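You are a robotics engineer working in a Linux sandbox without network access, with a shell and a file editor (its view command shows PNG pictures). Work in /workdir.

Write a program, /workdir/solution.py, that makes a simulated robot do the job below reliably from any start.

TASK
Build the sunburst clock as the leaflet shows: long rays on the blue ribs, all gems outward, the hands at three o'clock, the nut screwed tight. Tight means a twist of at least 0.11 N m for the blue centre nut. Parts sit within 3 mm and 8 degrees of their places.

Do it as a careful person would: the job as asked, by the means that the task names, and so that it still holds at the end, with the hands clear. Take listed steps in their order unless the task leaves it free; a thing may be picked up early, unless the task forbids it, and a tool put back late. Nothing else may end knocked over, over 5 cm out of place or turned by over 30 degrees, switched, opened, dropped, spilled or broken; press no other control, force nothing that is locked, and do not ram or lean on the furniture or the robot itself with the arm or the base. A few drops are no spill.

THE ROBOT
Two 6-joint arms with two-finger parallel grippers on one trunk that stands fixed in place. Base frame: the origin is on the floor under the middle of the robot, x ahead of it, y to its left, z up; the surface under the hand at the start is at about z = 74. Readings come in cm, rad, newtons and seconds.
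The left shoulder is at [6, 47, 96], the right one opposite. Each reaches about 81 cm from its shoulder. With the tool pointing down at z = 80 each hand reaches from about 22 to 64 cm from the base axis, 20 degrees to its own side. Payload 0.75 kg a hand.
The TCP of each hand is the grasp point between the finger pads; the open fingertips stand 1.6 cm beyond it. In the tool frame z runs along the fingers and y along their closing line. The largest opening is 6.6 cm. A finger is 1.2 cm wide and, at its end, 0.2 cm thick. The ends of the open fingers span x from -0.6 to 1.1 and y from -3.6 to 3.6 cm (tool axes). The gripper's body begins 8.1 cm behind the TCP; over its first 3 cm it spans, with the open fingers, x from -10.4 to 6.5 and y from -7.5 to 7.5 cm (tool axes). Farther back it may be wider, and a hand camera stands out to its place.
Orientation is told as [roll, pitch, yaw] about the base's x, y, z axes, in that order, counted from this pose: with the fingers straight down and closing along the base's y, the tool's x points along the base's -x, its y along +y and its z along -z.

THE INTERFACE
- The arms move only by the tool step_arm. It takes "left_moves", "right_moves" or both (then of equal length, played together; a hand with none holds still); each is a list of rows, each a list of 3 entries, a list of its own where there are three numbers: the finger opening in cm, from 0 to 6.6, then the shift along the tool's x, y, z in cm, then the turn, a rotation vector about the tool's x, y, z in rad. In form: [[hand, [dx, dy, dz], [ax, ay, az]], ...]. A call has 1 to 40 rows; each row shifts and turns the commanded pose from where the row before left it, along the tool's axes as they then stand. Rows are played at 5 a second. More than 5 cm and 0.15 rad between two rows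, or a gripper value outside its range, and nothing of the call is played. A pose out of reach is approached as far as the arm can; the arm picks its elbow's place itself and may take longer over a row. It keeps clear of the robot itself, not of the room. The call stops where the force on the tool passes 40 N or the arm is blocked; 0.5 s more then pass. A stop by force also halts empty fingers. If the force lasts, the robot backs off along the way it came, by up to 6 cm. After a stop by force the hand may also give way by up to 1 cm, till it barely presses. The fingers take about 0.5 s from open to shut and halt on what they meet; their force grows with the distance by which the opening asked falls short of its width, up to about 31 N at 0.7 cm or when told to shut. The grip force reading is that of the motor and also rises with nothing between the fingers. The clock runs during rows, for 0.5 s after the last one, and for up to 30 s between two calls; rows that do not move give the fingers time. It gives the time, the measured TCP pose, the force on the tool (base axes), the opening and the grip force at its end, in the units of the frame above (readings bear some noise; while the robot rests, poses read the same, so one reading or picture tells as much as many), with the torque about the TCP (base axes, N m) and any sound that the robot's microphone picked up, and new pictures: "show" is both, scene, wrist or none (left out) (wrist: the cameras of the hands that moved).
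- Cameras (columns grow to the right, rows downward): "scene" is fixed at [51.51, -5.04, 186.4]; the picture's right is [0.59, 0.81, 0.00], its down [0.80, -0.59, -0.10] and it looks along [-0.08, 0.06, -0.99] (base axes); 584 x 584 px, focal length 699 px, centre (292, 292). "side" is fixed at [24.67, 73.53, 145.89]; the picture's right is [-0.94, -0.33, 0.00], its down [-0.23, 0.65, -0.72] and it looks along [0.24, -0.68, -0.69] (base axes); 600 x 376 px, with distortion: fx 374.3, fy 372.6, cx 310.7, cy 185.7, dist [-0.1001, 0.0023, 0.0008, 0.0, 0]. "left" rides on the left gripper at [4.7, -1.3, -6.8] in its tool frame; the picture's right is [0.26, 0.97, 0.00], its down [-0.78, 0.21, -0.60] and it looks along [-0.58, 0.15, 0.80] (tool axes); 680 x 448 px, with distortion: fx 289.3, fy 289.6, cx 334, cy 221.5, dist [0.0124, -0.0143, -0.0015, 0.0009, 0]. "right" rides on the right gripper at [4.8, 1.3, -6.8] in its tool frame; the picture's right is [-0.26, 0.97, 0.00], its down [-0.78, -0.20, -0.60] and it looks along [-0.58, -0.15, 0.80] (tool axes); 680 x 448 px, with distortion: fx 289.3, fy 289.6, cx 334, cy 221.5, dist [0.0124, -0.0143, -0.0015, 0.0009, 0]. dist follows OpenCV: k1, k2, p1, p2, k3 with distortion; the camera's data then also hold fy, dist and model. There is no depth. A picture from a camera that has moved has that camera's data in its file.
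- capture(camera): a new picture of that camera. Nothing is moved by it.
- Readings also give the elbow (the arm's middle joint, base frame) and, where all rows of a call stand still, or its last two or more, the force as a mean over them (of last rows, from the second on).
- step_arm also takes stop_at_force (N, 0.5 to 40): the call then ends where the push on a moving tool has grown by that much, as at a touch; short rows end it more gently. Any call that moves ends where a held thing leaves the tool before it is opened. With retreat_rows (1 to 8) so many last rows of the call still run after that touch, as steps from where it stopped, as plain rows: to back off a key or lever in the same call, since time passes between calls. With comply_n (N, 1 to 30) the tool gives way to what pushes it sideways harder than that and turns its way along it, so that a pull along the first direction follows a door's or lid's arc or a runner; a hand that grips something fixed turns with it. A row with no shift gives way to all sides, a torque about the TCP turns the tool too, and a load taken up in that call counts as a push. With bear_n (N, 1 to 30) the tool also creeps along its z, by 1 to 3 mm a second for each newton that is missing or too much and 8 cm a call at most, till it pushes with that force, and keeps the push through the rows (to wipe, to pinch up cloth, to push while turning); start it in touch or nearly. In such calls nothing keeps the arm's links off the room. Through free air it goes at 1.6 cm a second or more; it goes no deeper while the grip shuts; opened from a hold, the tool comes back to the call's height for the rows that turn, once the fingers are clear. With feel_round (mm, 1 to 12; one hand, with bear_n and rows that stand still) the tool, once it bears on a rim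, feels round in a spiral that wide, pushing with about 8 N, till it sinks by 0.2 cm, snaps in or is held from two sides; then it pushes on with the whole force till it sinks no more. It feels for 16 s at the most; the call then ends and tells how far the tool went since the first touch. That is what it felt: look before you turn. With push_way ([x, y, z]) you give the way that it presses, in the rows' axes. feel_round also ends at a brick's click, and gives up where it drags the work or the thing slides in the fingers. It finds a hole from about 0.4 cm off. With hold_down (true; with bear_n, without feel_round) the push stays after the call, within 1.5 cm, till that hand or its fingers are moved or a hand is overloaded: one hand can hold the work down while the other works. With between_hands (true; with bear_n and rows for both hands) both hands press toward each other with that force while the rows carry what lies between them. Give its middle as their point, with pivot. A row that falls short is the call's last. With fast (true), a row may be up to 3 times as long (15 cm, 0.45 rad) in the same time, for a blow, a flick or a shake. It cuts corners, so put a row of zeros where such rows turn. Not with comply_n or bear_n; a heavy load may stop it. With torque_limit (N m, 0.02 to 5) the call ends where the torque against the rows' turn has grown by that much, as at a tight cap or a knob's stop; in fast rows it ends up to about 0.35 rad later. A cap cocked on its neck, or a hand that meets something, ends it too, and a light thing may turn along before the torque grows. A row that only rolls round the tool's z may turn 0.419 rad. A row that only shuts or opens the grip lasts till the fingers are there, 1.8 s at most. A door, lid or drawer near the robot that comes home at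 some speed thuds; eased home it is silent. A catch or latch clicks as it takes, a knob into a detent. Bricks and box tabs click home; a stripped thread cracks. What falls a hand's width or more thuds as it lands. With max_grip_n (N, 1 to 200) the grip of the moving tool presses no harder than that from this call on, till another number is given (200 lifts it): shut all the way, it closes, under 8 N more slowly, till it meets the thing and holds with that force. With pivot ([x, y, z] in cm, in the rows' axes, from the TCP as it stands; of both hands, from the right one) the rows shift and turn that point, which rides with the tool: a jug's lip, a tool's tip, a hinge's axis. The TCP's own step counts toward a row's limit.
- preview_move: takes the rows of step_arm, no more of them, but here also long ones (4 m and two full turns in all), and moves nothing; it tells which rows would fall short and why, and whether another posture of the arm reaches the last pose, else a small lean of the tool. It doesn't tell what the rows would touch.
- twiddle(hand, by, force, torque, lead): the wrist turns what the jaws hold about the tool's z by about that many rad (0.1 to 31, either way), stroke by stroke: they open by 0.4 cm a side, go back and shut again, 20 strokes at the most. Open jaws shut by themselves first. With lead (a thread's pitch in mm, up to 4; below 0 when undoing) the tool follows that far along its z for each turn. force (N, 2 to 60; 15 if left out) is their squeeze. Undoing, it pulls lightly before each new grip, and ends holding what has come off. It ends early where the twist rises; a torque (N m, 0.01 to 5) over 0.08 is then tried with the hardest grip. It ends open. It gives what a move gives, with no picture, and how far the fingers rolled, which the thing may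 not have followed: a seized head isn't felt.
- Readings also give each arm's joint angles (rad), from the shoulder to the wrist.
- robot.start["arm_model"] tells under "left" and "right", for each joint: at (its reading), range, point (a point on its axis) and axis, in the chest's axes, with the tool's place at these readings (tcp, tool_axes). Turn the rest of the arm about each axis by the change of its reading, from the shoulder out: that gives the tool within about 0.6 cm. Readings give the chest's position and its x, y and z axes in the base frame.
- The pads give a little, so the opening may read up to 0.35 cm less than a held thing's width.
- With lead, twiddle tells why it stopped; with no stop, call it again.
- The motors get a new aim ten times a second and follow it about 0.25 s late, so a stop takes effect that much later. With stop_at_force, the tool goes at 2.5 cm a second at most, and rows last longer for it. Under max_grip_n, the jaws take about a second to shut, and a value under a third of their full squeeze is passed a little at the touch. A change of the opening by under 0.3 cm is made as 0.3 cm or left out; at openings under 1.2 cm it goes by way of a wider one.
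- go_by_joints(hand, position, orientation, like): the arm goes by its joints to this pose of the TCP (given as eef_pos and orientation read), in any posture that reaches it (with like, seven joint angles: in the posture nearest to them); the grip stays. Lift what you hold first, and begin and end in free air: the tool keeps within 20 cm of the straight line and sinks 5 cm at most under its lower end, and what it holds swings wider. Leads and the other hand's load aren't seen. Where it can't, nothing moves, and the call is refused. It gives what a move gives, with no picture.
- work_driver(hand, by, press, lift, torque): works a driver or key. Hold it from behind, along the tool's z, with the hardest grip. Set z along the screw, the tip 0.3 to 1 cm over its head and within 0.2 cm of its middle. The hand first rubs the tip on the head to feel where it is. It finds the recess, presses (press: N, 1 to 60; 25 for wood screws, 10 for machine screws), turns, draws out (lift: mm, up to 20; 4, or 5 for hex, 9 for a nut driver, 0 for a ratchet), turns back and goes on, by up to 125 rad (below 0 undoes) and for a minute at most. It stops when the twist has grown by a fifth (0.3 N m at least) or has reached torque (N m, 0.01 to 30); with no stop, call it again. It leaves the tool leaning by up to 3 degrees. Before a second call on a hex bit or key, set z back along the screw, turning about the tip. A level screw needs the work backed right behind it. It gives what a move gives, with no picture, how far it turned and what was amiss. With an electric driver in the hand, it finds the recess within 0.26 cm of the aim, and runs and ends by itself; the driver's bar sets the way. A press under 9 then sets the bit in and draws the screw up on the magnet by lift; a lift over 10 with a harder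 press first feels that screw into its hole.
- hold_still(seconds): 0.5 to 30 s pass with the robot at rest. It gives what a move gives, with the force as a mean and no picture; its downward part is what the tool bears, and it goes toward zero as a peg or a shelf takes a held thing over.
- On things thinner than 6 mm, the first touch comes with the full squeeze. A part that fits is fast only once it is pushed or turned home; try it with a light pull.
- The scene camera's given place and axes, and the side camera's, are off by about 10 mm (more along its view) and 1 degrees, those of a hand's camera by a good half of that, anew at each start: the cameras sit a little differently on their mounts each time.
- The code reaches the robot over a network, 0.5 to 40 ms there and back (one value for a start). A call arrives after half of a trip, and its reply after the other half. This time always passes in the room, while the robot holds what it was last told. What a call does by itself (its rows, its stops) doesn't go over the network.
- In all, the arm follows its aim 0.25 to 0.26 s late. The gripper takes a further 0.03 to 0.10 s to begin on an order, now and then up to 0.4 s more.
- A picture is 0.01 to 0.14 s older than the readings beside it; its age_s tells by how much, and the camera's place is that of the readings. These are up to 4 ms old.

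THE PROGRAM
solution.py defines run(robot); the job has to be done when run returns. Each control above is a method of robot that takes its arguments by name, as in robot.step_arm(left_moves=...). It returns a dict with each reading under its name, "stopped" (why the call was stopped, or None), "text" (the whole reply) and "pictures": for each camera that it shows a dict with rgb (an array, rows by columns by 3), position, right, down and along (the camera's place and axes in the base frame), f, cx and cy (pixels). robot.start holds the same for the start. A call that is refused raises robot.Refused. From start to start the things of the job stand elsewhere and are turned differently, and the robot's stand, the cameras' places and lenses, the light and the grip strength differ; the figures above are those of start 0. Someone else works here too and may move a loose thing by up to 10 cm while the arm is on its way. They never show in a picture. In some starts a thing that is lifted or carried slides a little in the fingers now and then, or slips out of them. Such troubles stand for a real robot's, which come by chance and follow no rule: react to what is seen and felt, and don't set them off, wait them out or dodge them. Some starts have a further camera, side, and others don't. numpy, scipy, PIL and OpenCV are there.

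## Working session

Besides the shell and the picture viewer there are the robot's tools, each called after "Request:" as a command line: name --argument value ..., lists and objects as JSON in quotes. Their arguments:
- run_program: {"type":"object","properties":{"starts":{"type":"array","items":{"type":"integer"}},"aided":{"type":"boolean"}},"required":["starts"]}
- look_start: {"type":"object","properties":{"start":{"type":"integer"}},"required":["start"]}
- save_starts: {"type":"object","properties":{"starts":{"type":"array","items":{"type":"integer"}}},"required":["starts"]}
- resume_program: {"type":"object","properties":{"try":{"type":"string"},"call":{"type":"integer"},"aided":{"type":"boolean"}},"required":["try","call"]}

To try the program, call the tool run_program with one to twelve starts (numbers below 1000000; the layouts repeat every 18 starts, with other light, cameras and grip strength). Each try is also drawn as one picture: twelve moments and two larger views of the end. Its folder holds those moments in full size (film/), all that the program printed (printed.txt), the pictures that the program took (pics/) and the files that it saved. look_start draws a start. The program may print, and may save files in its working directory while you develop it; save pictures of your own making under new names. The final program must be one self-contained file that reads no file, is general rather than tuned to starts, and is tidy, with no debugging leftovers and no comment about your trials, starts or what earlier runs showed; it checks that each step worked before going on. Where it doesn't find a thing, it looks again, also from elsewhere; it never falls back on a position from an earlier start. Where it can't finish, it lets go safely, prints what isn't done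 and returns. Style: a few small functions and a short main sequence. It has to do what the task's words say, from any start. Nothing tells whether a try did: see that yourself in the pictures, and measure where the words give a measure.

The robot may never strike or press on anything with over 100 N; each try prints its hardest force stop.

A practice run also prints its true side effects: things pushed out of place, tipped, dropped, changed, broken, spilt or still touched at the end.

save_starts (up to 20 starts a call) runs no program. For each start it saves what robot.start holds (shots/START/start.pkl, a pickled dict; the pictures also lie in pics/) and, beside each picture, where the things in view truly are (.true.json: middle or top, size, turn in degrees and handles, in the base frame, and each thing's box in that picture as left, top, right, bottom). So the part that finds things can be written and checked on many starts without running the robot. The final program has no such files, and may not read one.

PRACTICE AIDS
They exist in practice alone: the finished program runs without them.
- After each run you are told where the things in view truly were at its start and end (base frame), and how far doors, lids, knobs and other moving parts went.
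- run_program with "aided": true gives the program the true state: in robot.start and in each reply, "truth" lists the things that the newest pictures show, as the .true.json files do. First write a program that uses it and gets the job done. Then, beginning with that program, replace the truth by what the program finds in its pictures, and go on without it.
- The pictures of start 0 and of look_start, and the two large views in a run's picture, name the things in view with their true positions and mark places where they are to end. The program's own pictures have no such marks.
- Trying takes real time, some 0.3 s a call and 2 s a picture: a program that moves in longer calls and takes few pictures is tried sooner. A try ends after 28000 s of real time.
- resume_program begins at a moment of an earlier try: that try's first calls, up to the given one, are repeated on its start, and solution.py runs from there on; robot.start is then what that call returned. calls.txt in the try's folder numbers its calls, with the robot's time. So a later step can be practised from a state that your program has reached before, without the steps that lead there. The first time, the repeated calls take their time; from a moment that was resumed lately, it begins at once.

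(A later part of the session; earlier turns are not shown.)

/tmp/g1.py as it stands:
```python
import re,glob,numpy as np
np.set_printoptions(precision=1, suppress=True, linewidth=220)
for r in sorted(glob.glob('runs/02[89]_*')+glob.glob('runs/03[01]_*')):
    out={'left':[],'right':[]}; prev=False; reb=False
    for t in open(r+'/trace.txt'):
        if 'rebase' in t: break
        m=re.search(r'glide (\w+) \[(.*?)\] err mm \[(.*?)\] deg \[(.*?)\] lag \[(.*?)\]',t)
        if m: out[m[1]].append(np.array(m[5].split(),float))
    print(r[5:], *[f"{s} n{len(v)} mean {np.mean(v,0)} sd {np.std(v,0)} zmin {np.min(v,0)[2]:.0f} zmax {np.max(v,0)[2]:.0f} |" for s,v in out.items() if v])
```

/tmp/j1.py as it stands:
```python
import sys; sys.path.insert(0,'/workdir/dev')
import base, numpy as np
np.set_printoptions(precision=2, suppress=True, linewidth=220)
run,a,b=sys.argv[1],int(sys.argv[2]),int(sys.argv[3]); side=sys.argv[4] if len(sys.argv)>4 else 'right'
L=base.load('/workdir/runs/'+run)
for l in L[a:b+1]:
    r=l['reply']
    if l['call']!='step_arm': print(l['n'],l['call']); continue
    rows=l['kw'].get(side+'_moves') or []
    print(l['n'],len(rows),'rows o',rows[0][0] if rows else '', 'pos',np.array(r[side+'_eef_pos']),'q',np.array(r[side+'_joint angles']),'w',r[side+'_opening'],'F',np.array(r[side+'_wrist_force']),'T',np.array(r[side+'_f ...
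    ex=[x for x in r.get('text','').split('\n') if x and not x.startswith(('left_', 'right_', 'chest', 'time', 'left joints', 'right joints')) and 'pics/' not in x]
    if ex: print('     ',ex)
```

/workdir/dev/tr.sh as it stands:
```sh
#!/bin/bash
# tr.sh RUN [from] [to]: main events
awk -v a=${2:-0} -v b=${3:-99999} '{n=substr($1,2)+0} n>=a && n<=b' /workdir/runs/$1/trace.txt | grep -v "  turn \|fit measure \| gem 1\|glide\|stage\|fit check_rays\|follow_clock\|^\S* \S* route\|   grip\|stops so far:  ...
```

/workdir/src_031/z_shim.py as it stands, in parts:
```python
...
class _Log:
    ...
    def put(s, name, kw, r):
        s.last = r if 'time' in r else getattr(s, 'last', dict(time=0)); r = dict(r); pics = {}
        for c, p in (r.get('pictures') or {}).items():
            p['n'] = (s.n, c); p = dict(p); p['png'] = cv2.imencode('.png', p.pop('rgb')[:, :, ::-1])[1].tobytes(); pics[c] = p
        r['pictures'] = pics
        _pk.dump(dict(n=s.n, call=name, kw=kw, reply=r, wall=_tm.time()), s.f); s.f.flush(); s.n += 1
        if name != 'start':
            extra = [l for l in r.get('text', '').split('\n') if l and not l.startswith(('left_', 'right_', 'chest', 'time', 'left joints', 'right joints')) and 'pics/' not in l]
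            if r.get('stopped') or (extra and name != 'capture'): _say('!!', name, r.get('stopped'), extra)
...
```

```bash
cd /workdir; for r in runs/033_*; do echo "== $r"; grep -E "MISHAP|REJECT|DRAG|TIGHT|!!|NOT LOC|UNDER|FEEL|SLID|rebase" $r/trace.txt | cut -c1-190; done
```

```text
== runs/033_start19
[404 900s] REJECT short ray [ 7.17  4.14  0.79 -2.92  6.23 29.84]
[412 924s] REJECT short ray [ 7.17  4.15  0.81 -2.84  6.41 30.08]
[763 1530s] DRAG 6.7
[777 1561s] DRAG 6.6
[791 1592s] DRAG 5.6
[805 1623s] DRAG 4.6
[805 1623s] TIGHT True
== runs/033_start33
[85 187s] !! step_arm None ['right hand out of reach, approached as far as the arm can: row 7 (row 7: the arm is stretched; short by 0.5 cm and 0.0 rad)']
[85 187s]    rebase [-29.93  51.75  -1.22  -3.86  -0.74 179.18]
[85 187s] MISHAP a pose is out of reach
[180 408s] REJECT short ray [  4.03  -7.03   0.85   1.82   6.82 -59.87]
[730 1421s] DRAG 7.1
[744 1451s] DRAG 6.0
[758 1482s] DRAG 4.8
[758 1482s] TIGHT True
== runs/033_start35
[70 136s] FEEL True [-0.14 -0.15  0.28] 3.1
[188 369s]    NOT LOCATED short ray [ 40.02  18.9   75.54   0.04  -0.09 178.49] tilt 0
[188 369s] MISHAP the short ray cannot be taken from where it seemed to be
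[643 1170s] DRAG 7.1
[656 1199s] DRAG 6.0
[669 1229s] DRAG 4.8
[669 1229s] TIGHT True
== runs/033_start36
[159 320s] FEEL True [-0.08  0.04  0.19] 2.6
[626 1147s] DRAG 7.7
[639 1176s] DRAG 6.9
[652 1206s] DRAG 5.8
[665 1236s] DRAG 4.7
[665 1236s] TIGHT True
== runs/033_start61
[43 97s]    NOT LOCATED long ray~ [  53.16   38.69   74.46   -0.08   -0.05 -174.29] tilt 0
[43 97s] MISHAP the long ray cannot be taken from where it seemed to be
[267 554s] FEEL False [-0.09  0.07  0.52] 13.5
[271 560s] SLID 1
[340 697s] FEEL True [0.   0.03 0.32] 18.8
[343 700s] !! step_arm stopped in row 1 (left hand): the force on the tool passed its limit at 40 N (the readings are from after the stop); the commanded pose is now the measured one ['stops
[343 700s]    rebase [ 0.03 -0.58  1.39  1.3  -0.08  0.31]
[343 700s] MISHAP stopped in row 1 (left hand): the force on the tool passed its limit at 40 N (the readings are from after the stop); the commanded pose is now the measured one
[344 702s] !! step_arm None ['stops so far: 1, the hardest at 40 N']
[345 703s] !! step_arm None ['stops so far: 1, the hardest at 40 N']
[346 709s] !! step_arm None ['stops so far: 1, the hardest at 40 N']
[347 710s] !! go_by_joints None ['stops so far: 1, the hardest at 40 N']
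[349 715s] !! step_arm None ['stops so far: 1, the hardest at 40 N']
[351 722s] !! step_arm None ['stops so far: 1, the hardest at 40 N']
[353 728s] !! step_arm None ['stops so far: 1, the hardest at 40 N']
[355 729s] !! step_arm None ['stops so far: 1, the hardest at 40 N']
[356 730s] !! step_arm None ['stops so far: 1, the hardest at 40 N']
[357 731s] !! step_arm None ['stops so far: 1, the hardest at 40 N']
[358 732s] !! step_arm None ['stops so far: 1, the hardest at 40 N']
[359 733s] !! step_arm None ['stops so far: 1, the hardest at 40 N']
[360 734s] !! step_arm None ['stops so far: 1, the hardest at 40 N']
[361 734s] !! step_arm None ['stops so far: 1, the hardest at 40 N']
[362 736s] !! step_arm None ['stops so far: 1, the hardest at 40 N']
[363 736s] !! step_arm None ['stops so far: 1, the hardest at 40 N']
[364 737s] !! step_arm None ['stops so far: 1, the hardest at 40 N']
[365 738s] !! step_arm None ['stops so far: 1, the hardest at 40 N']
[366 739s] !! step_arm None ['stops so far: 1, the hardest at 40 N']
[366 739s] FEEL True [-0.08  0.02  0.45] 15.1
[367 740s] !! step_arm None ['stops so far: 1, the hardest at 40 N']
[368 741s] !! step_arm None ['stops so far: 1, the hardest at 40 N']
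[369 742s] !! step_arm stopped in row 1 (left hand): the force on the tool passed its limit at 43 N (the readings are from after the stop); the commanded pose is now the measured one ['stops
[369 742s]    rebase [-0.23  0.26  1.43 -0.85 -0.2   0.65]
[369 742s] MISHAP stopped in row 1 (left hand): the force on the tool passed its limit at 43 N (the readings are from after the stop); the commanded pose is now the measured one
[370 744s] !! step_arm None ['stops so far: 2, the hardest at 43 N']
[371 745s] !! step_arm None ['stops so far: 2, the hardest at 43 N']
[372 750s] !! step_arm None ['stops so far: 2, the hardest at 43 N']
[373 750s] !! go_by_joints None ['stops so far: 2, the hardest at 43 N']
[375 756s] !! step_arm None ['stops so far: 2, the hardest at 43 N']
[377 759s] !! step_arm None ['stops so far: 2, the hardest at 43 N']
[379 760s] !! step_arm None ['stops so far: 2, the hardest at 43 N']
[380 761s] !! step_arm None ['stops so far: 2, the hardest at 43 N']
[381 763s] !! step_arm None ['stops so far: 2, the hardest at 43 N']
[382 770s] !! step_arm None ['stops so far: 2, the hardest at 43 N']
[384 772s] !! step_arm None ['stops so far: 2, the hardest at 43 N']
[385 773s] !! step_arm None ['stops so far: 2, the hardest at 43 N']
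[386 776s] !! step_arm None ['stops so far: 2, the hardest at 43 N']
[387 779s] !! step_arm None ['stops so far: 2, the hardest at 43 N']
[388 781s] !! step_arm None ['stops so far: 2, the hardest at 43 N']
[389 783s] !! step_arm None ['stops so far: 2, the hardest at 43 N']
[391 792s] !! step_arm None ['stops so far: 2, the hardest at 43 N']
[392 792s] !! step_arm None ['stops so far: 2, the hardest at 43 N']
[394 798s] !! step_arm None ['stops so far: 2, the hardest at 43 N']
[396 804s] !! step_arm None ['stops so far: 2, the hardest at 43 N']
[398 805s] !! step_arm None ['stops so far: 2, the hardest at 43 N']
[399 806s] !! step_arm None ['stops so far: 2, the hardest at 43 N']
[400 807s] !! step_arm None ['stops so far: 2, the hardest at 43 N']
[401 808s] !! step_arm None ['stops so far: 2, the hardest at 43 N']
[402 809s] !! step_arm None ['stops so far: 2, the hardest at 43 N']
[403 810s] !! step_arm None ['stops so far: 2, the hardest at 43 N']
[404 811s] !! step_arm None ['stops so far: 2, the hardest at 43 N']
[405 812s] !! step_arm None ['stops so far: 2, the hardest at 43 N']
[406 813s] !! step_arm None ['stops so far: 2, the hardest at 43 N']
[407 814s] !! step_arm None ['stops so far: 2, the hardest at 43 N']
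[408 814s] !! step_arm None ['stops so far: 2, the hardest at 43 N']
[408 814s] FEEL True [-0.05  0.09  0.46] 14.4
[409 816s] !! step_arm None ['stops so far: 2, the hardest at 43 N']
[410 817s] !! step_arm None ['stops so far: 2, the hardest at 43 N']
[411 817s] !! step_arm stopped in row 1 (left hand): the force on the tool passed its limit at 42 N (the readings are from after the stop); the commanded pose is now the measured one ['stops
[411 817s]    rebase [ 0.26 -0.1   1.44  0.39  0.01  0.07]
[411 817s] MISHAP stopped in row 1 (left hand): the force on the tool passed its limit at 42 N (the readings are from after the stop); the commanded pose is now the measured one
[412 819s] !! step_arm None ['stops so far: 3, the hardest at 43 N']
[413 820s] !! step_arm None ['stops so far: 3, the hardest at 43 N']
[414 826s] !! step_arm None ['stops so far: 3, the hardest at 43 N']
[415 826s] !! go_by_joints None ['stops so far: 3, the hardest at 43 N']
[417 832s] !! step_arm None ['stops so far: 3, the hardest at 43 N']
[419 838s] !! step_arm None ['stops so far: 3, the hardest at 43 N']
[421 845s] !! step_arm None ['stops so far: 3, the hardest at 43 N']
[423 846s] !! step_arm None ['stops so far: 3, the hardest at 43 N']
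[424 847s] !! step_arm None ['stops so far: 3, the hardest at 43 N']
[425 848s] !! step_arm None ['stops so far: 3, the hardest at 43 N']
[426 848s] !! step_arm None ['stops so far: 3, the hardest at 43 N']
[427 849s] !! step_arm None ['stops so far: 3, the hardest at 43 N']
[428 850s] !! step_arm None ['stops so far: 3, the hardest at 43 N']
[429 851s] !! step_arm None ['stops so far: 3, the hardest at 43 N']
[430 852s] !! step_arm None ['stops so far: 3, the hardest at 43 N']
[431 853s] !! step_arm None ['stops so far: 3, the hardest at 43 N']
[432 854s] !! step_arm None ['stops so far: 3, the hardest at 43 N']
[433 855s] !! step_arm None ['stops so far: 3, the hardest at 43 N']
[434 856s] !! step_arm None ['stops so far: 3, the hardest at 43 N']
[434 856s] FEEL True [-0.14 -0.01  0.44] 21.8
[435 857s] !! step_arm None ['stops so far: 3, the hardest at 43 N']
[436 858s] !! step_arm stopped in row 3 (left hand): the force on the tool passed its limit at 40 N (the readings are from after the stop); the commanded pose is now the measured one ['stops
[436 858s]    rebase [-0.36 -0.56  1.32  0.01 -0.45 -0.4 ]
[436 858s] MISHAP stopped in row 3 (left hand): the force on the tool passed its limit at 40 N (the readings are from after the stop); the commanded pose is now the measured one
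[437 859s] !! step_arm None ['stops so far: 4, the hardest at 43 N']
[438 861s] !! step_arm None ['stops so far: 4, the hardest at 43 N']
[439 865s] !! step_arm None ['stops so far: 4, the hardest at 43 N']
[440 866s] !! go_by_joints None ['stops so far: 4, the hardest at 43 N']
[442 872s] !! step_arm None ['stops so far: 4, the hardest at 43 N']
[444 878s] !! step_arm None ['stops so far: 4, the hardest at 43 N']
[446 884s] !! step_arm None ['stops so far: 4, the hardest at 43 N']
[448 885s] !! step_arm None ['stops so far: 4, the hardest at 43 N']
[449 886s] !! step_arm None ['stops so far: 4, the hardest at 43 N']
[450 887s] !! step_arm None ['stops so far: 4, the hardest at 43 N']
[451 888s] !! step_arm None ['stops so far: 4, the hardest at 43 N']
[452 889s] !! step_arm None ['stops so far: 4, the hardest at 43 N']
[453 890s] !! step_arm None ['stops so far: 4, the hardest at 43 N']
[454 891s] !! step_arm None ['stops so far: 4, the hardest at 43 N']
[455 892s] !! step_arm None ['stops so far: 4, the hardest at 43 N']
[456 892s] !! step_arm None ['stops so far: 4, the hardest at 43 N']
[457 893s] !! step_arm None ['stops so far: 4, the hardest at 43 N']
[458 894s] !! step_arm None ['stops so far: 4, the hardest at 43 N']
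[459 895s] !! step_arm None ['stops so far: 4, the hardest at 43 N']
[459 895s] FEEL True [-0.07  0.09  0.43] 12.1
[460 896s] !! step_arm None ['stops so far: 4, the hardest at 43 N']
[461 898s] !! step_arm stopped in row 3 (left hand): the force on the tool passed its limit at 40 N (the readings are from after the stop); the commanded pose is now the measured one ['stops
[461 898s]    rebase [0.36 0.01 1.48 0.78 0.27 0.16]
[461 898s] MISHAP stopped in row 3 (left hand): the force on the tool passed its limit at 40 N (the readings are from after the stop); the commanded pose is now the measured one
[462 899s] !! step_arm None ['stops so far: 5, the hardest at 43 N']
[463 900s] !! step_arm None ['stops so far: 5, the hardest at 43 N']
[464 906s] !! step_arm None ['stops so far: 5, the hardest at 43 N']
[465 907s] !! go_by_joints None ['stops so far: 5, the hardest at 43 N']
[467 910s] !! step_arm None ['stops so far: 5, the hardest at 43 N']
[469 912s] !! step_arm None ['stops so far: 5, the hardest at 43 N']
[471 914s] !! step_arm None ['stops so far: 5, the hardest at 43 N']
[473 920s] !! step_arm None ['stops so far: 5, the hardest at 43 N']
[474 920s] !! go_by_joints None ['stops so far: 5, the hardest at 43 N']
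[475 926s] !! step_arm None ['stops so far: 5, the hardest at 43 N']
[477 928s] !! step_arm None ['stops so far: 5, the hardest at 43 N']
[479 930s] !! step_arm None ['stops so far: 5, the hardest at 43 N']
[481 942s] !! step_arm None ['stops so far: 5, the hardest at 43 N']
[483 947s] !! step_arm None ['stops so far: 5, the hardest at 43 N']
[485 952s] !! step_arm None ['stops so far: 5, the hardest at 43 N']
[487 958s] !! step_arm None ['stops so far: 5, the hardest at 43 N']
[489 964s] !! step_arm None ['stops so far: 5, the hardest at 43 N']
[491 970s] !! step_arm None ['stops so far: 5, the hardest at 43 N']
[493 971s] !! step_arm None ['stops so far: 5, the hardest at 43 N']
[494 972s] !! step_arm None ['stops so far: 5, the hardest at 43 N']
[495 973s] !! step_arm None ['stops so far: 5, the hardest at 43 N']
[496 974s] !! step_arm None ['stops so far: 5, the hardest at 43 N']
[497 975s] !! step_arm None ['stops so far: 5, the hardest at 43 N']
[498 976s] !! step_arm None ['stops so far: 5, the hardest at 43 N']
[499 977s] !! step_arm None ['stops so far: 5, the hardest at 43 N']
[500 978s] !! step_arm None ['stops so far: 5, the hardest at 43 N']
[501 979s] !! step_arm None ['stops so far: 5, the hardest at 43 N']
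[502 980s] !! step_arm None ['stops so far: 5, the hardest at 43 N']
[503 980s] !! step_arm None ['stops so far: 5, the hardest at 43 N']
[503 980s] FEEL False [-0.02 -0.02  0.5 ] 13.3
[504 982s] !! step_arm None ['stops so far: 5, the hardest at 43 N']
[505 984s] !! step_arm None ['stops so far: 5, the hardest at 43 N']
[506 985s] !! step_arm None ['stops so far: 5, the hardest at 43 N']
[507 986s] !! step_arm None ['stops so far: 5, the hardest at 43 N']
[507 986s] SLID -1
[508 990s] !! step_arm None ['stops so far: 5, the hardest at 43 N']
[510 995s] !! step_arm None ['stops so far: 5, the hardest at 43 N']
[512 1001s] !! step_arm None ['stops so far: 5, the hardest at 43 N']
[514 1003s] !! step_arm None ['stops so far: 5, the hardest at 43 N']
[515 1004s] !! step_arm None ['stops so far: 5, the hardest at 43 N']
[516 1005s] !! step_arm None ['stops so far: 5, the hardest at 43 N']
[517 1010s] !! step_arm None ['stops so far: 5, the hardest at 43 N']
[518 1012s] !! step_arm None ['stops so far: 5, the hardest at 43 N']
[519 1012s] !! step_arm None ['stops so far: 5, the hardest at 43 N']
[520 1014s] !! step_arm None ['stops so far: 5, the hardest at 43 N']
[521 1016s] !! step_arm None ['stops so far: 5, the hardest at 43 N']
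[522 1025s] !! step_arm None ['stops so far: 5, the hardest at 43 N']
[523 1028s] !! step_arm None ['stops so far: 5, the hardest at 43 N']
[525 1035s] !! step_arm None ['stops so far: 5, the hardest at 43 N']
[527 1037s] !! step_arm None ['stops so far: 5, the hardest at 43 N']
[528 1038s] !! step_arm None ['stops so far: 5, the hardest at 43 N']
[529 1039s] !! step_arm None ['stops so far: 5, the hardest at 43 N']
[530 1042s] !! step_arm None ['stops so far: 5, the hardest at 43 N']
[531 1043s] !! step_arm None ['stops so far: 5, the hardest at 43 N']
[532 1044s] !! step_arm None ['stops so far: 5, the hardest at 43 N']
[533 1046s] !! step_arm None ['stops so far: 5, the hardest at 43 N']
[534 1048s] !! step_arm None ['stops so far: 5, the hardest at 43 N']
[535 1054s] !! step_arm None ['stops so far: 5, the hardest at 43 N']
[536 1055s] !! go_by_joints None ['stops so far: 5, the hardest at 43 N']
[537 1062s] !! step_arm None ['stops so far: 5, the hardest at 43 N']
[539 1064s] !! step_arm None ['stops so far: 5, the hardest at 43 N']
[541 1066s] !! step_arm None ['stops so far: 5, the hardest at 43 N']
[542 1067s] !! step_arm None ['stops so far: 5, the hardest at 43 N']
[543 1068s] !! step_arm None ['stops so far: 5, the hardest at 43 N']
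[544 1071s] !! step_arm None ['stops so far: 5, the hardest at 43 N']
[546 1073s] !! step_arm None ['stops so far: 5, the hardest at 43 N']
[547 1074s] !! step_arm None ['stops so far: 5, the hardest at 43 N']
[548 1076s] !! step_arm None ['stops so far: 5, the hardest at 43 N']
[549 1080s] !! step_arm None ['stops so far: 5, the hardest at 43 N']
< truncated lines 222-648 >
... hardest at 51 N']
[126 285s] !! step_arm None ['stops so far: 4, the hardest at 51 N']
[127 286s] !! step_arm None ['stops so far: 4, the hardest at 51 N']
[128 288s] !! step_arm None ['stops so far: 4, the hardest at 51 N']
[128 288s] UNDER [-0.5  0.  -0. ]
[129 289s] !! step_arm None ['stops so far: 4, the hardest at 51 N']
[130 294s] !! step_arm None ['stops so far: 4, the hardest at 51 N']
[132 295s] !! step_arm None ['stops so far: 4, the hardest at 51 N']
[133 296s] !! step_arm None ['stops so far: 4, the hardest at 51 N']
[134 300s] !! step_arm None ['stops so far: 4, the hardest at 51 N']
[135 302s] !! step_arm None ['stops so far: 4, the hardest at 51 N']
[136 305s] !! step_arm None ['stops so far: 4, the hardest at 51 N']
[137 307s] !! step_arm None ['stops so far: 4, the hardest at 51 N']
[138 308s] !! step_arm None ['stops so far: 4, the hardest at 51 N']
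[140 315s] !! step_arm None ['stops so far: 4, the hardest at 51 N']
[141 316s] !! go_by_joints None ['stops so far: 4, the hardest at 51 N']
[142 322s] !! step_arm None ['left hand out of reach, approached as far as the arm can: row 27 (row 27: the arm is stretched; short by 0.3 cm and 0.017 rad)', 'stops so far: 4, the hardest a
[142 322s]    rebase [-2.14  2.91 19.81 -0.87  1.33  1.45]
[142 322s] MISHAP a pose is out of reach
[143 323s] !! step_arm None ['stops so far: 4, the hardest at 51 N']
[144 325s] !! step_arm None ['stops so far: 4, the hardest at 51 N']
[145 331s] !! step_arm None ['stops so far: 4, the hardest at 51 N']
[146 332s] !! go_by_joints None ['stops so far: 4, the hardest at 51 N']
[148 340s] !! step_arm None ['stops so far: 4, the hardest at 51 N']
[150 344s] !! step_arm None ['stops so far: 4, the hardest at 51 N']
[152 345s] !! step_arm None ['stops so far: 4, the hardest at 51 N']
[153 346s] !! step_arm None ['stops so far: 4, the hardest at 51 N']
[154 348s] !! step_arm None ['stops so far: 4, the hardest at 51 N']
[155 353s] !! step_arm None ['stops so far: 4, the hardest at 51 N']
[156 354s] !! step_arm None ['stops so far: 4, the hardest at 51 N']
[157 355s] !! step_arm None ['stops so far: 4, the hardest at 51 N']
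[158 356s] !! step_arm None ['stops so far: 4, the hardest at 51 N']
[159 358s] !! step_arm None ['stops so far: 4, the hardest at 51 N']
[160 365s] !! step_arm None ['stops so far: 4, the hardest at 51 N']
[161 366s] !! go_by_joints None ['stops so far: 4, the hardest at 51 N']
[162 373s] !! step_arm None ['stops so far: 4, the hardest at 51 N']
[164 376s] !! step_arm None ['stops so far: 4, the hardest at 51 N']
[166 378s] !! step_arm None ['stops so far: 4, the hardest at 51 N']
[167 379s] !! step_arm None ['stops so far: 4, the hardest at 51 N']
[168 380s] !! step_arm None ['stops so far: 4, the hardest at 51 N']
[169 384s] !! step_arm None ['stops so far: 4, the hardest at 51 N']
[171 385s] !! step_arm None ['stops so far: 4, the hardest at 51 N']
[172 386s] !! step_arm None ['stops so far: 4, the hardest at 51 N']
[173 389s] !! step_arm None ['stops so far: 4, the hardest at 51 N']
[174 392s] !! step_arm None ['stops so far: 4, the hardest at 51 N']
[175 395s] !! step_arm None ['stops so far: 4, the hardest at 51 N']
[176 396s] !! step_arm None ['stops so far: 4, the hardest at 51 N']
[177 398s] !! step_arm None ['stops so far: 4, the hardest at 51 N']
[179 405s] !! step_arm None ['stops so far: 4, the hardest at 51 N']
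[180 405s] !! go_by_joints None ['stops so far: 4, the hardest at 51 N']
[181 412s] !! step_arm None ['stops so far: 4, the hardest at 51 N']
[183 416s] !! step_arm None ['stops so far: 4, the hardest at 51 N']
[185 417s] !! step_arm None ['stops so far: 4, the hardest at 51 N']
[186 418s] !! step_arm None ['stops so far: 4, the hardest at 51 N']
[187 419s] !! step_arm None ['stops so far: 4, the hardest at 51 N']
[188 422s] !! step_arm None ['stops so far: 4, the hardest at 51 N']
[189 423s] !! step_arm None ['stops so far: 4, the hardest at 51 N']
[190 424s] !! step_arm None ['stops so far: 4, the hardest at 51 N']
[191 426s] !! step_arm None ['stops so far: 4, the hardest at 51 N']
[192 428s] !! step_arm None ['stops so far: 4, the hardest at 51 N']
[193 434s] !! step_arm None ['stops so far: 4, the hardest at 51 N']
[194 435s] !! go_by_joints None ['stops so far: 4, the hardest at 51 N']
[195 443s] !! step_arm None ['stops so far: 4, the hardest at 51 N']
[197 446s] !! step_arm None ['stops so far: 4, the hardest at 51 N']
[199 448s] !! step_arm None ['stops so far: 4, the hardest at 51 N']
[200 449s] !! step_arm None ['stops so far: 4, the hardest at 51 N']
[201 450s] !! step_arm None ['stops so far: 4, the hardest at 51 N']
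[202 459s] !! step_arm None ['stops so far: 4, the hardest at 51 N']
[203 461s] !! step_arm None ['stops so far: 4, the hardest at 51 N']
[205 462s] !! step_arm None ['stops so far: 4, the hardest at 51 N']
[206 463s] !! step_arm None ['stops so far: 4, the hardest at 51 N']
[207 467s] !! step_arm None ['stops so far: 4, the hardest at 51 N']
[208 470s] !! step_arm None ['stops so far: 4, the hardest at 51 N']
[209 472s] !! step_arm None ['stops so far: 4, the hardest at 51 N']
[210 474s] !! step_arm None ['stops so far: 4, the hardest at 51 N']
[212 481s] !! step_arm None ['stops so far: 4, the hardest at 51 N']
[213 482s] !! go_by_joints None ['stops so far: 4, the hardest at 51 N']
[214 489s] !! step_arm None ['stops so far: 4, the hardest at 51 N']
[216 498s] !! step_arm None ['stops so far: 4, the hardest at 51 N']
[218 499s] !! step_arm None ['stops so far: 4, the hardest at 51 N']
[219 500s] !! step_arm None ['stops so far: 4, the hardest at 51 N']
[220 502s] !! step_arm None ['stops so far: 4, the hardest at 51 N']
[220 502s] UNDER [ 0.31  0.95 -0.  ]
[221 503s] !! step_arm None ['stops so far: 4, the hardest at 51 N']
[222 506s] !! step_arm None ['stops so far: 4, the hardest at 51 N']
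[223 507s] !! step_arm None ['stops so far: 4, the hardest at 51 N']
[224 508s] !! step_arm None ['stops so far: 4, the hardest at 51 N']
[225 510s] !! step_arm None ['stops so far: 4, the hardest at 51 N']
[226 511s] !! step_arm None ['stops so far: 4, the hardest at 51 N']
[227 518s] !! step_arm None ['stops so far: 4, the hardest at 51 N']
[228 519s] !! go_by_joints None ['stops so far: 4, the hardest at 51 N']
[229 528s] !! step_arm None ['stops so far: 4, the hardest at 51 N']
[231 531s] !! step_arm None ['stops so far: 4, the hardest at 51 N']
[233 532s] !! step_arm None ['stops so far: 4, the hardest at 51 N']
[234 533s] !! step_arm None ['stops so far: 4, the hardest at 51 N']
[235 534s] !! step_arm None ['stops so far: 4, the hardest at 51 N']
[236 538s] !! step_arm None ['stops so far: 4, the hardest at 51 N']
[238 540s] !! step_arm None ['stops so far: 4, the hardest at 51 N']
[239 541s] !! step_arm None ['stops so far: 4, the hardest at 51 N']
[240 545s] !! step_arm None ['stops so far: 4, the hardest at 51 N']
[241 548s] !! step_arm None ['stops so far: 4, the hardest at 51 N']
[242 550s] !! step_arm None ['stops so far: 4, the hardest at 51 N']
[243 554s] !! step_arm None ['stops so far: 4, the hardest at 51 N']
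[244 556s] !! step_arm None ['stops so far: 4, the hardest at 51 N']
[245 559s] !! step_arm None ['stops so far: 4, the hardest at 51 N']
[247 560s] !! step_arm None ['stops so far: 4, the hardest at 51 N']
[248 561s] !! step_arm None ['stops so far: 4, the hardest at 51 N']
[249 564s] !! step_arm None ['stops so far: 4, the hardest at 51 N']
[250 567s] !! step_arm None ['stops so far: 4, the hardest at 51 N']
[251 569s] !! step_arm None ['stops so far: 4, the hardest at 51 N']
[252 571s] !! step_arm None ['stops so far: 4, the hardest at 51 N']
[254 575s] !! step_arm None ['stops so far: 4, the hardest at 51 N']
[256 578s] !! step_arm None ['stops so far: 4, the hardest at 51 N']
[258 579s] !! step_arm None ['stops so far: 4, the hardest at 51 N']
[259 580s] !! step_arm None ['stops so far: 4, the hardest at 51 N']
[260 581s] !! step_arm None ['stops so far: 4, the hardest at 51 N']
[261 590s] !! step_arm None ['stops so far: 4, the hardest at 51 N']
[262 592s] !! step_arm None ['stops so far: 4, the hardest at 51 N']
[264 594s] !! step_arm None ['stops so far: 4, the hardest at 51 N']
[265 595s] !! step_arm None ['stops so far: 4, the hardest at 51 N']
[266 598s] !! step_arm None ['stops so far: 4, the hardest at 51 N']
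[267 601s] !! step_arm None ['stops so far: 4, the hardest at 51 N']
[268 603s] !! step_arm None ['stops so far: 4, the hardest at 51 N']
[269 605s] !! step_arm None ['stops so far: 4, the hardest at 51 N']
[271 610s] !! step_arm None ['stops so far: 4, the hardest at 51 N']
[273 613s] !! step_arm None ['stops so far: 4, the hardest at 51 N']
[275 614s] !! step_arm None ['stops so far: 4, the hardest at 51 N']
[276 615s] !! step_arm None ['stops so far: 4, the hardest at 51 N']
[277 616s] !! step_arm None ['stops so far: 4, the hardest at 51 N']
[278 620s] !! step_arm None ['stops so far: 4, the hardest at 51 N']
[280 622s] !! step_arm None ['stops so far: 4, the hardest at 51 N']
[281 623s] !! step_arm None ['stops so far: 4, the hardest at 51 N']
[282 626s] !! step_arm None ['stops so far: 4, the hardest at 51 N']
[283 629s] !! step_arm None ['stops so far: 4, the hardest at 51 N']
[284 631s] !! step_arm None ['stops so far: 4, the hardest at 51 N']
[285 633s] !! step_arm None ['stops so far: 4, the hardest at 51 N']
[287 636s] !! step_arm None ['stops so far: 4, the hardest at 51 N']
[289 640s] !! step_arm None ['stops so far: 4, the hardest at 51 N']
[291 645s] !! step_arm None ['stops so far: 4, the hardest at 51 N']
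[293 647s] !! step_arm None ['stops so far: 4, the hardest at 51 N']
[294 648s] !! step_arm None ['stops so far: 4, the hardest at 51 N']
[295 649s] !! step_arm None ['stops so far: 4, the hardest at 51 N']
[296 654s] !! step_arm None ['stops so far: 4, the hardest at 51 N']
[298 655s] !! step_arm None ['stops so far: 4, the hardest at 51 N']
[299 656s] !! step_arm None ['stops so far: 4, the hardest at 51 N']
[300 659s] !! step_arm None ['stops so far: 4, the hardest at 51 N']
[301 663s] !! step_arm None ['stops so far: 4, the hardest at 51 N']
[302 664s] !! step_arm None ['stops so far: 4, the hardest at 51 N']
[303 666s] !! step_arm None ['stops so far: 4, the hardest at 51 N']
[305 675s] !! step_arm None ['stops so far: 4, the hardest at 51 N']
[307 677s] !! step_arm None ['stops so far: 4, the hardest at 51 N']
[309 678s] !! step_arm None ['stops so far: 4, the hardest at 51 N']
[310 679s] !! step_arm None ['stops so far: 4, the hardest at 51 N']
[311 681s] !! step_arm None ['stops so far: 4, the hardest at 51 N']
[312 684s] !! step_arm None ['stops so far: 4, the hardest at 51 N']
[314 686s] !! step_arm None ['stops so far: 4, the hardest at 51 N']
[315 686s] !! step_arm None ['stops so far: 4, the hardest at 51 N']
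[316 690s] !! step_arm None ['stops so far: 4, the hardest at 51 N']
[317 693s] !! step_arm None ['stops so far: 4, the hardest at 51 N']
[318 696s] !! step_arm None ['stops so far: 4, the hardest at 51 N']
[319 698s] !! step_arm None ['stops so far: 4, the hardest at 51 N']
[320 700s] !! step_arm None ['stops so far: 4, the hardest at 51 N']
[322 709s] !! step_arm None ['stops so far: 4, the hardest at 51 N']
[323 710s] !! step_arm None ['stops so far: 4, the hardest at 51 N']
[325 713s] !! step_arm None ['stops so far: 4, the hardest at 51 N']
[327 715s] !! step_arm None ['stops so far: 4, the hardest at 51 N']
[328 716s] !! step_arm None ['stops so far: 4, the hardest at 51 N']
[329 717s] !! step_arm None ['stops so far: 4, the hardest at 51 N']
[330 725s] !! step_arm None ['stops so far: 4, the hardest at 51 N']
[331 728s] !! step_arm None ['stops so far: 4, the hardest at 51 N']
[333 730s] !! step_arm None ['stops so far: 4, the hardest at 51 N']
[334 731s] !! step_arm None ['stops so far: 4, the hardest at 51 N']
[335 734s] !! step_arm None ['stops so far: 4, the hardest at 51 N']
[336 736s] !! step_arm None ['stops so far: 4, the hardest at 51 N']
[337 740s] !! step_arm None ['stops so far: 4, the hardest at 51 N']
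[338 743s] !! step_arm None ['stops so far: 4, the hardest at 51 N']
[339 746s] !! step_arm None ['stops so far: 4, the hardest at 51 N']
[340 748s] !! step_arm None ['stops so far: 4, the hardest at 51 N']
[342 750s] !! step_arm None ['stops so far: 4, the hardest at 51 N']
[343 751s] !! step_arm None ['stops so far: 4, the hardest at 51 N']
[344 754s] !! step_arm None ['stops so far: 4, the hardest at 51 N']
[345 757s] !! step_arm None ['stops so far: 4, the hardest at 51 N']
[346 760s] !! step_arm None ['stops so far: 4, the hardest at 51 N']
[347 762s] !! step_arm None ['stops so far: 4, the hardest at 51 N']
[348 763s] !! step_arm None ['stops so far: 4, the hardest at 51 N']
[350 772s] !! step_arm None ['stops so far: 4, the hardest at 51 N']
[351 773s] !! step_arm None ['stops so far: 4, the hardest at 51 N']
[353 776s] !! step_arm None ['stops so far: 4, the hardest at 51 N']
[355 777s] !! step_arm None ['stops so far: 4, the hardest at 51 N']
[356 778s] !! step_arm None ['stops so far: 4, the hardest at 51 N']
[357 780s] !! step_arm None ['stops so far: 4, the hardest at 51 N']
[358 783s] !! step_arm None ['stops so far: 4, the hardest at 51 N']
[360 785s] !! step_arm None ['stops so far: 4, the hardest at 51 N']
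[361 786s] !! step_arm None ['stops so far: 4, the hardest at 51 N']
[362 789s] !! step_arm None ['stops so far: 4, the hardest at 51 N']
[363 790s] !! step_arm None ['stops so far: 4, the hardest at 51 N']
[364 792s] !! step_arm None ['stops so far: 4, the hardest at 51 N']
[366 799s] !! step_arm None ['stops so far: 4, the hardest at 51 N']
[367 799s] !! go_by_joints None ['stops so far: 4, the hardest at 51 N']
[368 807s] !! step_arm None ['left hand out of reach, approached as far as the arm can: row 36 (row 36: joint 5 at its end (1 is at the shoulder); short by 1.3 cm and 0.035 rad)', 'stops so 
[368 807s]    rebase [ 9.47  0.3  19.1   3.33 -5.95  2.59]
[368 807s] MISHAP a pose is out of reach
[369 808s] !! step_arm None ['stops so far: 4, the hardest at 51 N']
[370 810s] !! step_arm None ['stops so far: 4, the hardest at 51 N']
[371 816s] !! step_arm None ['stops so far: 4, the hardest at 51 N']
[372 817s] !! go_by_joints None ['stops so far: 4, the hardest at 51 N']
[374 819s] !! step_arm None ['stops so far: 4, the hardest at 51 N']
[375 822s] !! step_arm None ["left hand out of reach, approached as far as the arm can: row 12 (row 12: the arm would meet the robot's body; short by 1.2 cm and 0.017 rad)", 'stops so far: 4
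[375 822s]    rebase [-14.41 -19.48   6.78 -10.12  17.25  -0.58]
[375 822s] MISHAP a pose is out of reach
[376 823s] !! step_arm None ['stops so far: 4, the hardest at 51 N']
[377 824s] !! step_arm None ['stops so far: 4, the hardest at 51 N']
[378 827s] !! step_arm None ['stops so far: 4, the hardest at 51 N']
[379 828s] !! go_by_joints None ['stops so far: 4, the hardest at 51 N']
```

```bash
cd /workdir; sed -i "s/('left_', 'right_', 'chest', 'time', 'left joints', 'right joints'))/('left_', 'right_', 'chest', 'time', 'left joints', 'right joints', 'stops so far'))/" src/z_shim.py; sed -i "/None \['stops so far/d" runs/033_*/trace.txt; for r in runs/033_start61 runs/033_start76; do echo "== $r"; grep -E "MISHAP|REJECT|DRAG|TIGHT|NOT LOC|UNDER|FEEL|SLID" $r/trace.txt | cut -c1-130; done
```

```text
== runs/033_start61
[43 97s]    NOT LOCATED long ray~ [  53.16   38.69   74.46   -0.08   -0.05 -174.29] tilt 0
[43 97s] MISHAP the long ray cannot be taken from where it seemed to be
[267 554s] FEEL False [-0.09  0.07  0.52] 13.5
[271 560s] SLID 1
[340 697s] FEEL True [0.   0.03 0.32] 18.8
[343 700s] MISHAP stopped in row 1 (left hand): the force on the tool passed its limit at 40 N (the readings are from after the st
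[366 739s] FEEL True [-0.08  0.02  0.45] 15.1
[369 742s] MISHAP stopped in row 1 (left hand): the force on the tool passed its limit at 43 N (the readings are from after the st
[408 814s] FEEL True [-0.05  0.09  0.46] 14.4
[411 817s] MISHAP stopped in row 1 (left hand): the force on the tool passed its limit at 42 N (the readings are from after the st
[434 856s] FEEL True [-0.14 -0.01  0.44] 21.8
[436 858s] MISHAP stopped in row 3 (left hand): the force on the tool passed its limit at 40 N (the readings are from after the st
[459 895s] FEEL True [-0.07  0.09  0.43] 12.1
[461 898s] MISHAP stopped in row 3 (left hand): the force on the tool passed its limit at 40 N (the readings are from after the st
[503 980s] FEEL False [-0.02 -0.02  0.5 ] 13.3
[507 986s] SLID -1
[931 1759s] DRAG 6.4
[945 1790s] DRAG 6.3
[959 1820s] DRAG 5.5
[973 1852s] DRAG 4.4
[973 1852s] TIGHT True
== runs/033_start76
[56 130s]    NOT LOCATED long ray [40.48 -4.24 75.53 -0.2   0.19 89.12] tilt 0
[56 130s] MISHAP the long ray cannot be taken from where it seemed to be
[67 152s] MISHAP stopped in row 3 (right hand): the force on the tool passed its limit at 40 N (the readings are from after the st
[94 217s] MISHAP stopped in row 3 (right hand): the force on the tool passed its limit at 51 N (the readings are from after the st
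[105 239s] MISHAP stopped in row 3 (right hand): the force on the tool passed its limit at 51 N (the readings are from after the s
[116 262s] MISHAP stopped in row 3 (right hand): the force on the tool passed its limit at 40 N (the readings are from after the s
[128 288s] UNDER [-0.5  0.  -0. ]
[142 322s] MISHAP a pose is out of reach
[220 502s] UNDER [ 0.31  0.95 -0.  ]
[368 807s] MISHAP a pose is out of reach
[375 822s] MISHAP a pose is out of reach
```

```bash
cd /workdir; dev/tr.sh 033_start76 36 128 | grep -v " fit \|rebase\|!!" | cut -c1-170 | head -90
```

```text
[39 89s]    located long ray [  61.76   29.27   75.58    0.29    0.04 -179.84] tilt 0
[41 93s]    located long ray [  61.8    29.23   75.49    0.15   -0.   -179.87] tilt 0
[50 112s] PUT DOWN long ray [40.41 -4.32 75.58]
[50 112s] NEXT long ray
[54 126s]    located long ray [40.48 -4.24 75.53 -0.2   0.19 89.12] tilt 0
[56 130s]    NOT LOCATED long ray [40.48 -4.24 75.53 -0.2   0.19 89.12] tilt 0
[56 130s] MISHAP the long ray cannot be taken from where it seemed to be
[61 140s] parts 0 built nut(53.8,18.6,15) dial(60.8,-37.2,5) minute hand(51.6,-48.7,0) hour hand(64.1,-51.2,170) long ray(58.3,3.6,5) long ray(41.6,-1
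[61 140s] NEXT long ray
[63 146s]    located long ray [ 41.78 -11.42  75.55  -0.15   0.18  86.2 ] tilt 0
[65 150s]    located long ray [ 41.71 -11.51  75.62  -0.21   0.81  86.35] tilt 1
[67 152s] MISHAP stopped in row 3 (right hand): the force on the tool passed its limit at 40 N (the readings are from after the stop); the commanded p
[86 186s] parts 0 built nut(53.8,18.6,15) dial(60.8,-37.2,5) minute hand(51.6,-48.7,0) hour hand(64.1,-51.2,170) long ray(58.3,3.6,5) long ray(41.6,-1
[86 186s] NEXT long ray
[90 207s]    located long ray [ 41.79 -11.35  75.54   0.04   0.02  86.42] tilt 0
[92 215s]    located long ray [ 41.74 -11.44  75.6    0.17  -0.4   86.6 ] tilt 0
[94 217s] MISHAP stopped in row 3 (right hand): the force on the tool passed its limit at 51 N (the readings are from after the stop); the commanded p
[99 227s] parts 0 built nut(53.8,18.6,15) dial(60.8,-37.2,5) minute hand(51.6,-48.7,0) hour hand(64.1,-51.2,170) long ray(58.3,3.6,5) long ray(41.6,-1
[99 227s] NEXT long ray
[101 233s]    located long ray [ 41.78 -11.39  75.55   0.03   0.48  86.44] tilt 0
[103 237s]    located long ray [ 41.78 -11.36  75.47  -0.36   0.63  86.27] tilt 1
[105 239s] MISHAP stopped in row 3 (right hand): the force on the tool passed its limit at 51 N (the readings are from after the stop); the commanded 
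[110 248s] parts 0 built nut(53.8,18.6,15) dial(60.8,-37.2,5) minute hand(51.6,-48.7,0) hour hand(64.1,-51.2,170) long ray(58.3,3.6,5) long ray(41.8,-
[110 248s] NEXT long ray
[112 256s]    located long ray [ 41.69 -11.46  75.48  -0.18   0.19  86.58] tilt 0
[114 259s]    located long ray [ 41.69 -11.43  75.47  -0.67   0.59  86.43] tilt 1
[116 262s] MISHAP stopped in row 3 (right hand): the force on the tool passed its limit at 40 N (the readings are from after the stop); the commanded 
[121 271s] parts 0 built nut(53.8,18.6,15) dial(60.8,-37.2,5) minute hand(51.6,-48.7,0) hour hand(64.1,-51.2,170) long ray(58.3,3.6,5) long ray(41.8,-
[121 271s] NEXT long ray
[123 279s]    located long ray [ 41.67 -11.49  75.49   0.2   -0.47  86.58] tilt 0
[125 284s]    located long ray [ 41.77 -11.4   75.65   0.33  -0.69  86.86] tilt 1
[128 288s] UNDER [-0.5  0.  -0. ]
```

```bash
cd /workdir; dev/tr.sh 033_start76 362 380 | grep -v " fit \|rebase" | cut -c1-230; grep -n "^\[36[4-9] .*route\|^\[37. .*route\|^\[14[01] .*route" runs/033_start76/trace.txt | cut -c1-200; python3 /tmp/j1.py 033_start76 366 379 left | cut -c1-150;  python3 /tmp/j1.py 033_start76 140 142 left | cut -c1-150; python3 /tmp/j1.py 033_start33 83 86 right | cut -c1-150; grep -n "^\[8[3-5] .*route" runs/033_start33/trace.txt | cut -c1-200; tail -12 runs/033_start76/trace.txt | cut -c1-200
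```

```text
[362 789s]    lower 0.10 span 58.2
[365 792s] BUILT short ray 10 1.5
[365 792s] NEXT short ray
[368 807s] MISHAP a pose is out of reach
[373 817s] parts 10 built nut(54.1,18.6,15) dial(60.8,-37.1,5) minute hand(51.6,-48.6,0) hour hand(64.1,-51.1,170) short ray(37.3,27.6,155) short ray(
[373 817s] NEXT short ray
[375 822s] MISHAP a pose is out of reach
869:[365 792s] route short ray [44.6  18.64 75.58] left grip [ 0.75 -0.    1.42] tilt 26 to [-3.92  6.8 ] None
876:[373 817s] route short ray [44.58 18.63 75.58] left grip [-0.54  0.    1.05] tilt 33 to [-3.92  6.8 ] None
366 0 rows o  pos [ 20.67  67.43 105.75] q [-1.   -0.35  0.    1.94  0.07  1.56 -0.94] w 2.29 F [0.4 0.3 0.3] T [-0.03 -0.01  0.01]
      ['stops so far: 4, the hardest at 51 N']
367 go_by_joints
368 40 rows o 6.6 pos [ 47.18  23.01 104.72] q [ 0.43  0.76  0.    0.49  0.29  2.19 -2.58] w 6.6 F [-10.7   5.2  -3.1] T [0.16 0.09 0.01]
      ['left hand out of reach, approached as far as the arm can: row 36 (row 36: joint 5 at its end (1 is at the shoulder); short by 1.3 cm and 0.035
369 3 rows o 6.6 pos [ 47.2   22.99 104.72] q [ 0.43  0.76  0.    0.49  0.29  2.19 -2.58] w 6.6 F [-10.    4.4  -4.1] T [ 0.12  0.13 -0.06]
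      ['stops so far: 4, the hardest at 51 N']
370 4 rows o 6.6 pos [ 47.38  22.49 108.23] q [ 0.43  0.69  0.    0.47  0.3   2.13 -2.56] w 6.6 F [13.8 -5.9  5.5] T [ 0.1   0.13 -0.04]
      ['stops so far: 4, the hardest at 51 N']
371 30 rows o 6.6 pos [ 21.    67.67 104.32] q [-1.02 -0.34  0.    1.98  0.1   1.51 -0.96] w 6.6 F [0.6 2.3 2.5] T [-0.15  0.06 -0.01]
      ['stops so far: 4, the hardest at 51 N']
372 go_by_joints
373 capture
374 3 rows o 6.6 pos [ 20.66  67.45 105.34] q [-1.01 -0.34  0.    1.95  0.08  1.56 -0.94] w 6.6 F [ 0.2  1.1 -2.6] T [ 0.11 -0.14 -0.02]
      ['stops so far: 4, the hardest at 51 N']
375 28 rows o 6.6 pos [  5.07  88.05 108.25] q [-1.75  0.34  0.    1.09  0.35  1.94 -1.61] w 6.6 F [ 1.3 -8.8 -3.9] T [0.08 0.13 0.07]
      ["left hand out of reach, approached as far as the arm can: row 12 (row 12: the arm would meet the robot's body; short by 1.2 cm and 0.017 rad)"
376 3 rows o 6.6 pos [  5.08  88.06 108.25] q [-1.75  0.34  0.    1.09  0.35  1.94 -1.62] w 6.6 F [ 1.7 -8.9 -4. ] T [0.18 0.09 0.1 ]
      ['stops so far: 4, the hardest at 51 N']
377 3 rows o 6.6 pos [  4.96  87.94 112.13] q [-1.75  0.38  0.    0.9   0.37  2.1  -1.57] w 6.6 F [ 1.3 -8.2 -6.4] T [0.13 0.08 0.07]
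      ['stops so far: 4, the hardest at 51 N']
378 13 rows o 6.6 pos [ 20.45  67.13 105.74] q [-1.   -0.39  0.    1.97  0.07  1.53 -0.94] w 6.6 F [2.  5.1 3.2] T [-0.19  0.04  0.02]
      ['stops so far: 4, the hardest at 51 N']
379 go_by_joints
140 0 rows o  pos [ 20.68  67.42 105.81] q [-1.01 -0.35  0.    1.94  0.08  1.56 -0.93] w 6.6 F [ 0.4  0.3 -0.2] T [ 0.03 -0.01  0.03]
      ['stops so far: 4, the hardest at 51 N']
141 go_by_joints
142 38 rows o 6.6 pos [ 57.94  19.61 104.85] q [ 0.52  0.82  0.    0.33 -0.1   1.72 -2.58] w 6.6 F [-6.6  3.8 -3.4] T [-0.01 -0.04 -0.04]
      ['left hand out of reach, approached as far as the arm can: row 27 (row 27: the arm is stretched; short by 0.3 cm and 0.017 rad)', 'stops so far
83 6 rows o 2.3 pos [ 50.82 -15.92  83.35] q [ 0.63  0.77  0.    1.15 -0.07  1.17 -2.53] w 2.3 F [ 1.7  0.2 -3.9] T [ 0.13 -0.15  0.01]
84 capture
85 35 rows o 2.3 pos [ 50.84 -15.95 104.44] q [ 0.63  0.86  0.    0.25 -0.07  1.98 -2.56] w 2.3 F [-3.1 -1.5 -0.8] T [ 0.1  -0.08  0.05]
      ['right hand out of reach, approached as far as the arm can: row 7 (row 7: the arm is stretched; short by 0.5 cm and 0.0 rad)']
86 3 rows o 3.3 pos [ 50.87 -15.97 104.63] q [ 0.63  0.86  0.    0.25 -0.08  1.98 -2.56] w 3.31 F [-3.3 -3.2  0.4] T [ 0.11 -0.09  0.05]
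183:[84 184s] route long ray [54.2   8.06 75.85] left grip [-2.08  0.    1.22] tilt 12 to [-9.1  0. ] [ 30.56  -3.41  75.85  -0.    -0.   -90.55]
[368 807s] !! step_arm None ['left hand out of reach, approached as far as the arm can: row 36 (row 36: joint 5 at its end (1 is at the shoulder); short by 1.3 cm and 0.035 rad)', 'stops so far: 4, th
[368 807s]    rebase [ 9.47  0.3  19.1   3.33 -5.95  2.59]
[368 807s] MISHAP a pose is out of reach
[369 808s]    grip 6.6 6.6 [ 47.21  22.96 104.28]
[373 817s] parts 10 built nut(54.1,18.6,15) dial(60.8,-37.1,5) minute hand(51.6,-48.6,0) hour hand(64.1,-51.1,170) short ray(37.3,27.6,155) short ray(44.6,18.6,0)
[373 817s] NEXT short ray
[373 817s] route short ray [44.58 18.63 75.58] left grip [-0.54  0.    1.05] tilt 33 to [-3.92  6.8 ] None
[374 819s]    grip 6.6 6.6 [ 19.93  67.93 105.2 ]
[375 822s] !! step_arm None ["left hand out of reach, approached as far as the arm can: row 12 (row 12: the arm would meet the robot's body; short by 1.2 cm and 0.017 rad)", 'stops so far: 4, the hard
[375 822s]    rebase [-14.41 -19.48   6.78 -10.12  17.25  -0.58]
[375 822s] MISHAP a pose is out of reach
[376 823s]    grip 6.6 6.6 [  4.79  87.97 107.69]
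```

```bash
cd /workdir; cat dev/st.py | cut -c1-250; python3 /tmp/g1.py >/dev/null; sed -i "s#glob.glob('runs/02\[89\]_\*')+glob.glob('runs/03\[01\]_\*')#glob.glob('runs/033_*')#" /tmp/g1.py; sed -i "s/if 'rebase' in t: break/pass/" /tmp/g1.py; python3 /tmp/g1.py
```

```text
import sys,time,types; sys.path.insert(0,'/workdir/dev')
import base
exec(open('/workdir/src/main.py').read()); exec(open('/workdir/src/z_shim.py').read())
def restore(run,n):
    log=base.load('/workdir/runs/'+run); now=[l['reply'] for l in log[:n+1] if 'left_eef_pos' in l['reply']][-1]
    return _restore(types.SimpleNamespace(start=now),run,n)
033_start19 left n38 mean [-2.6  2.9  2. ] sd [1.1 1.3 2.8] zmin -4 zmax 7 | right n98 mean [-3.  -2.3  1.8] sd [1.9 1.7 3. ] zmin -4 zmax 9 |
033_start33 left n24 mean [-2.6  3.8  3.3] sd [1.9 1.9 3.3] zmin -4 zmax 8 | right n108 mean [-2.3 -1.2  4.6] sd [1.4 1.6 2.4] zmin -1 zmax 11 |
033_start35 left n38 mean [-2.7  2.3  3.5] sd [1.2 1.1 3.2] zmin -4 zmax 10 | right n70 mean [-2.  -2.1  1.7] sd [1.9 1.2 3.1] zmin -3 zmax 9 |
033_start36 left n42 mean [-3.7  2.8  1.8] sd [2.2 1.6 3.3] zmin -5 zmax 9 | right n66 mean [-1.3 -2.1  1. ] sd [1.4 1.  3.8] zmin -6 zmax 8 |
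033_start61 left n62 mean [-2.1  2.2  5. ] sd [1.9 1.7 4.2] zmin -2 zmax 14 | right n92 mean [-2.5 -2.2  2.7] sd [1.3 1.8 2.9] zmin -3 zmax 9 |
033_start76 left n16 mean [-4.2  3.5  0.3] sd [1.5 1.5 1.9] zmin -5 zmax 3 | right n48 mean [-2.7 -2.   1.9] sd [1.6 1.6 5.4] zmin -8 zmax 16 |
```

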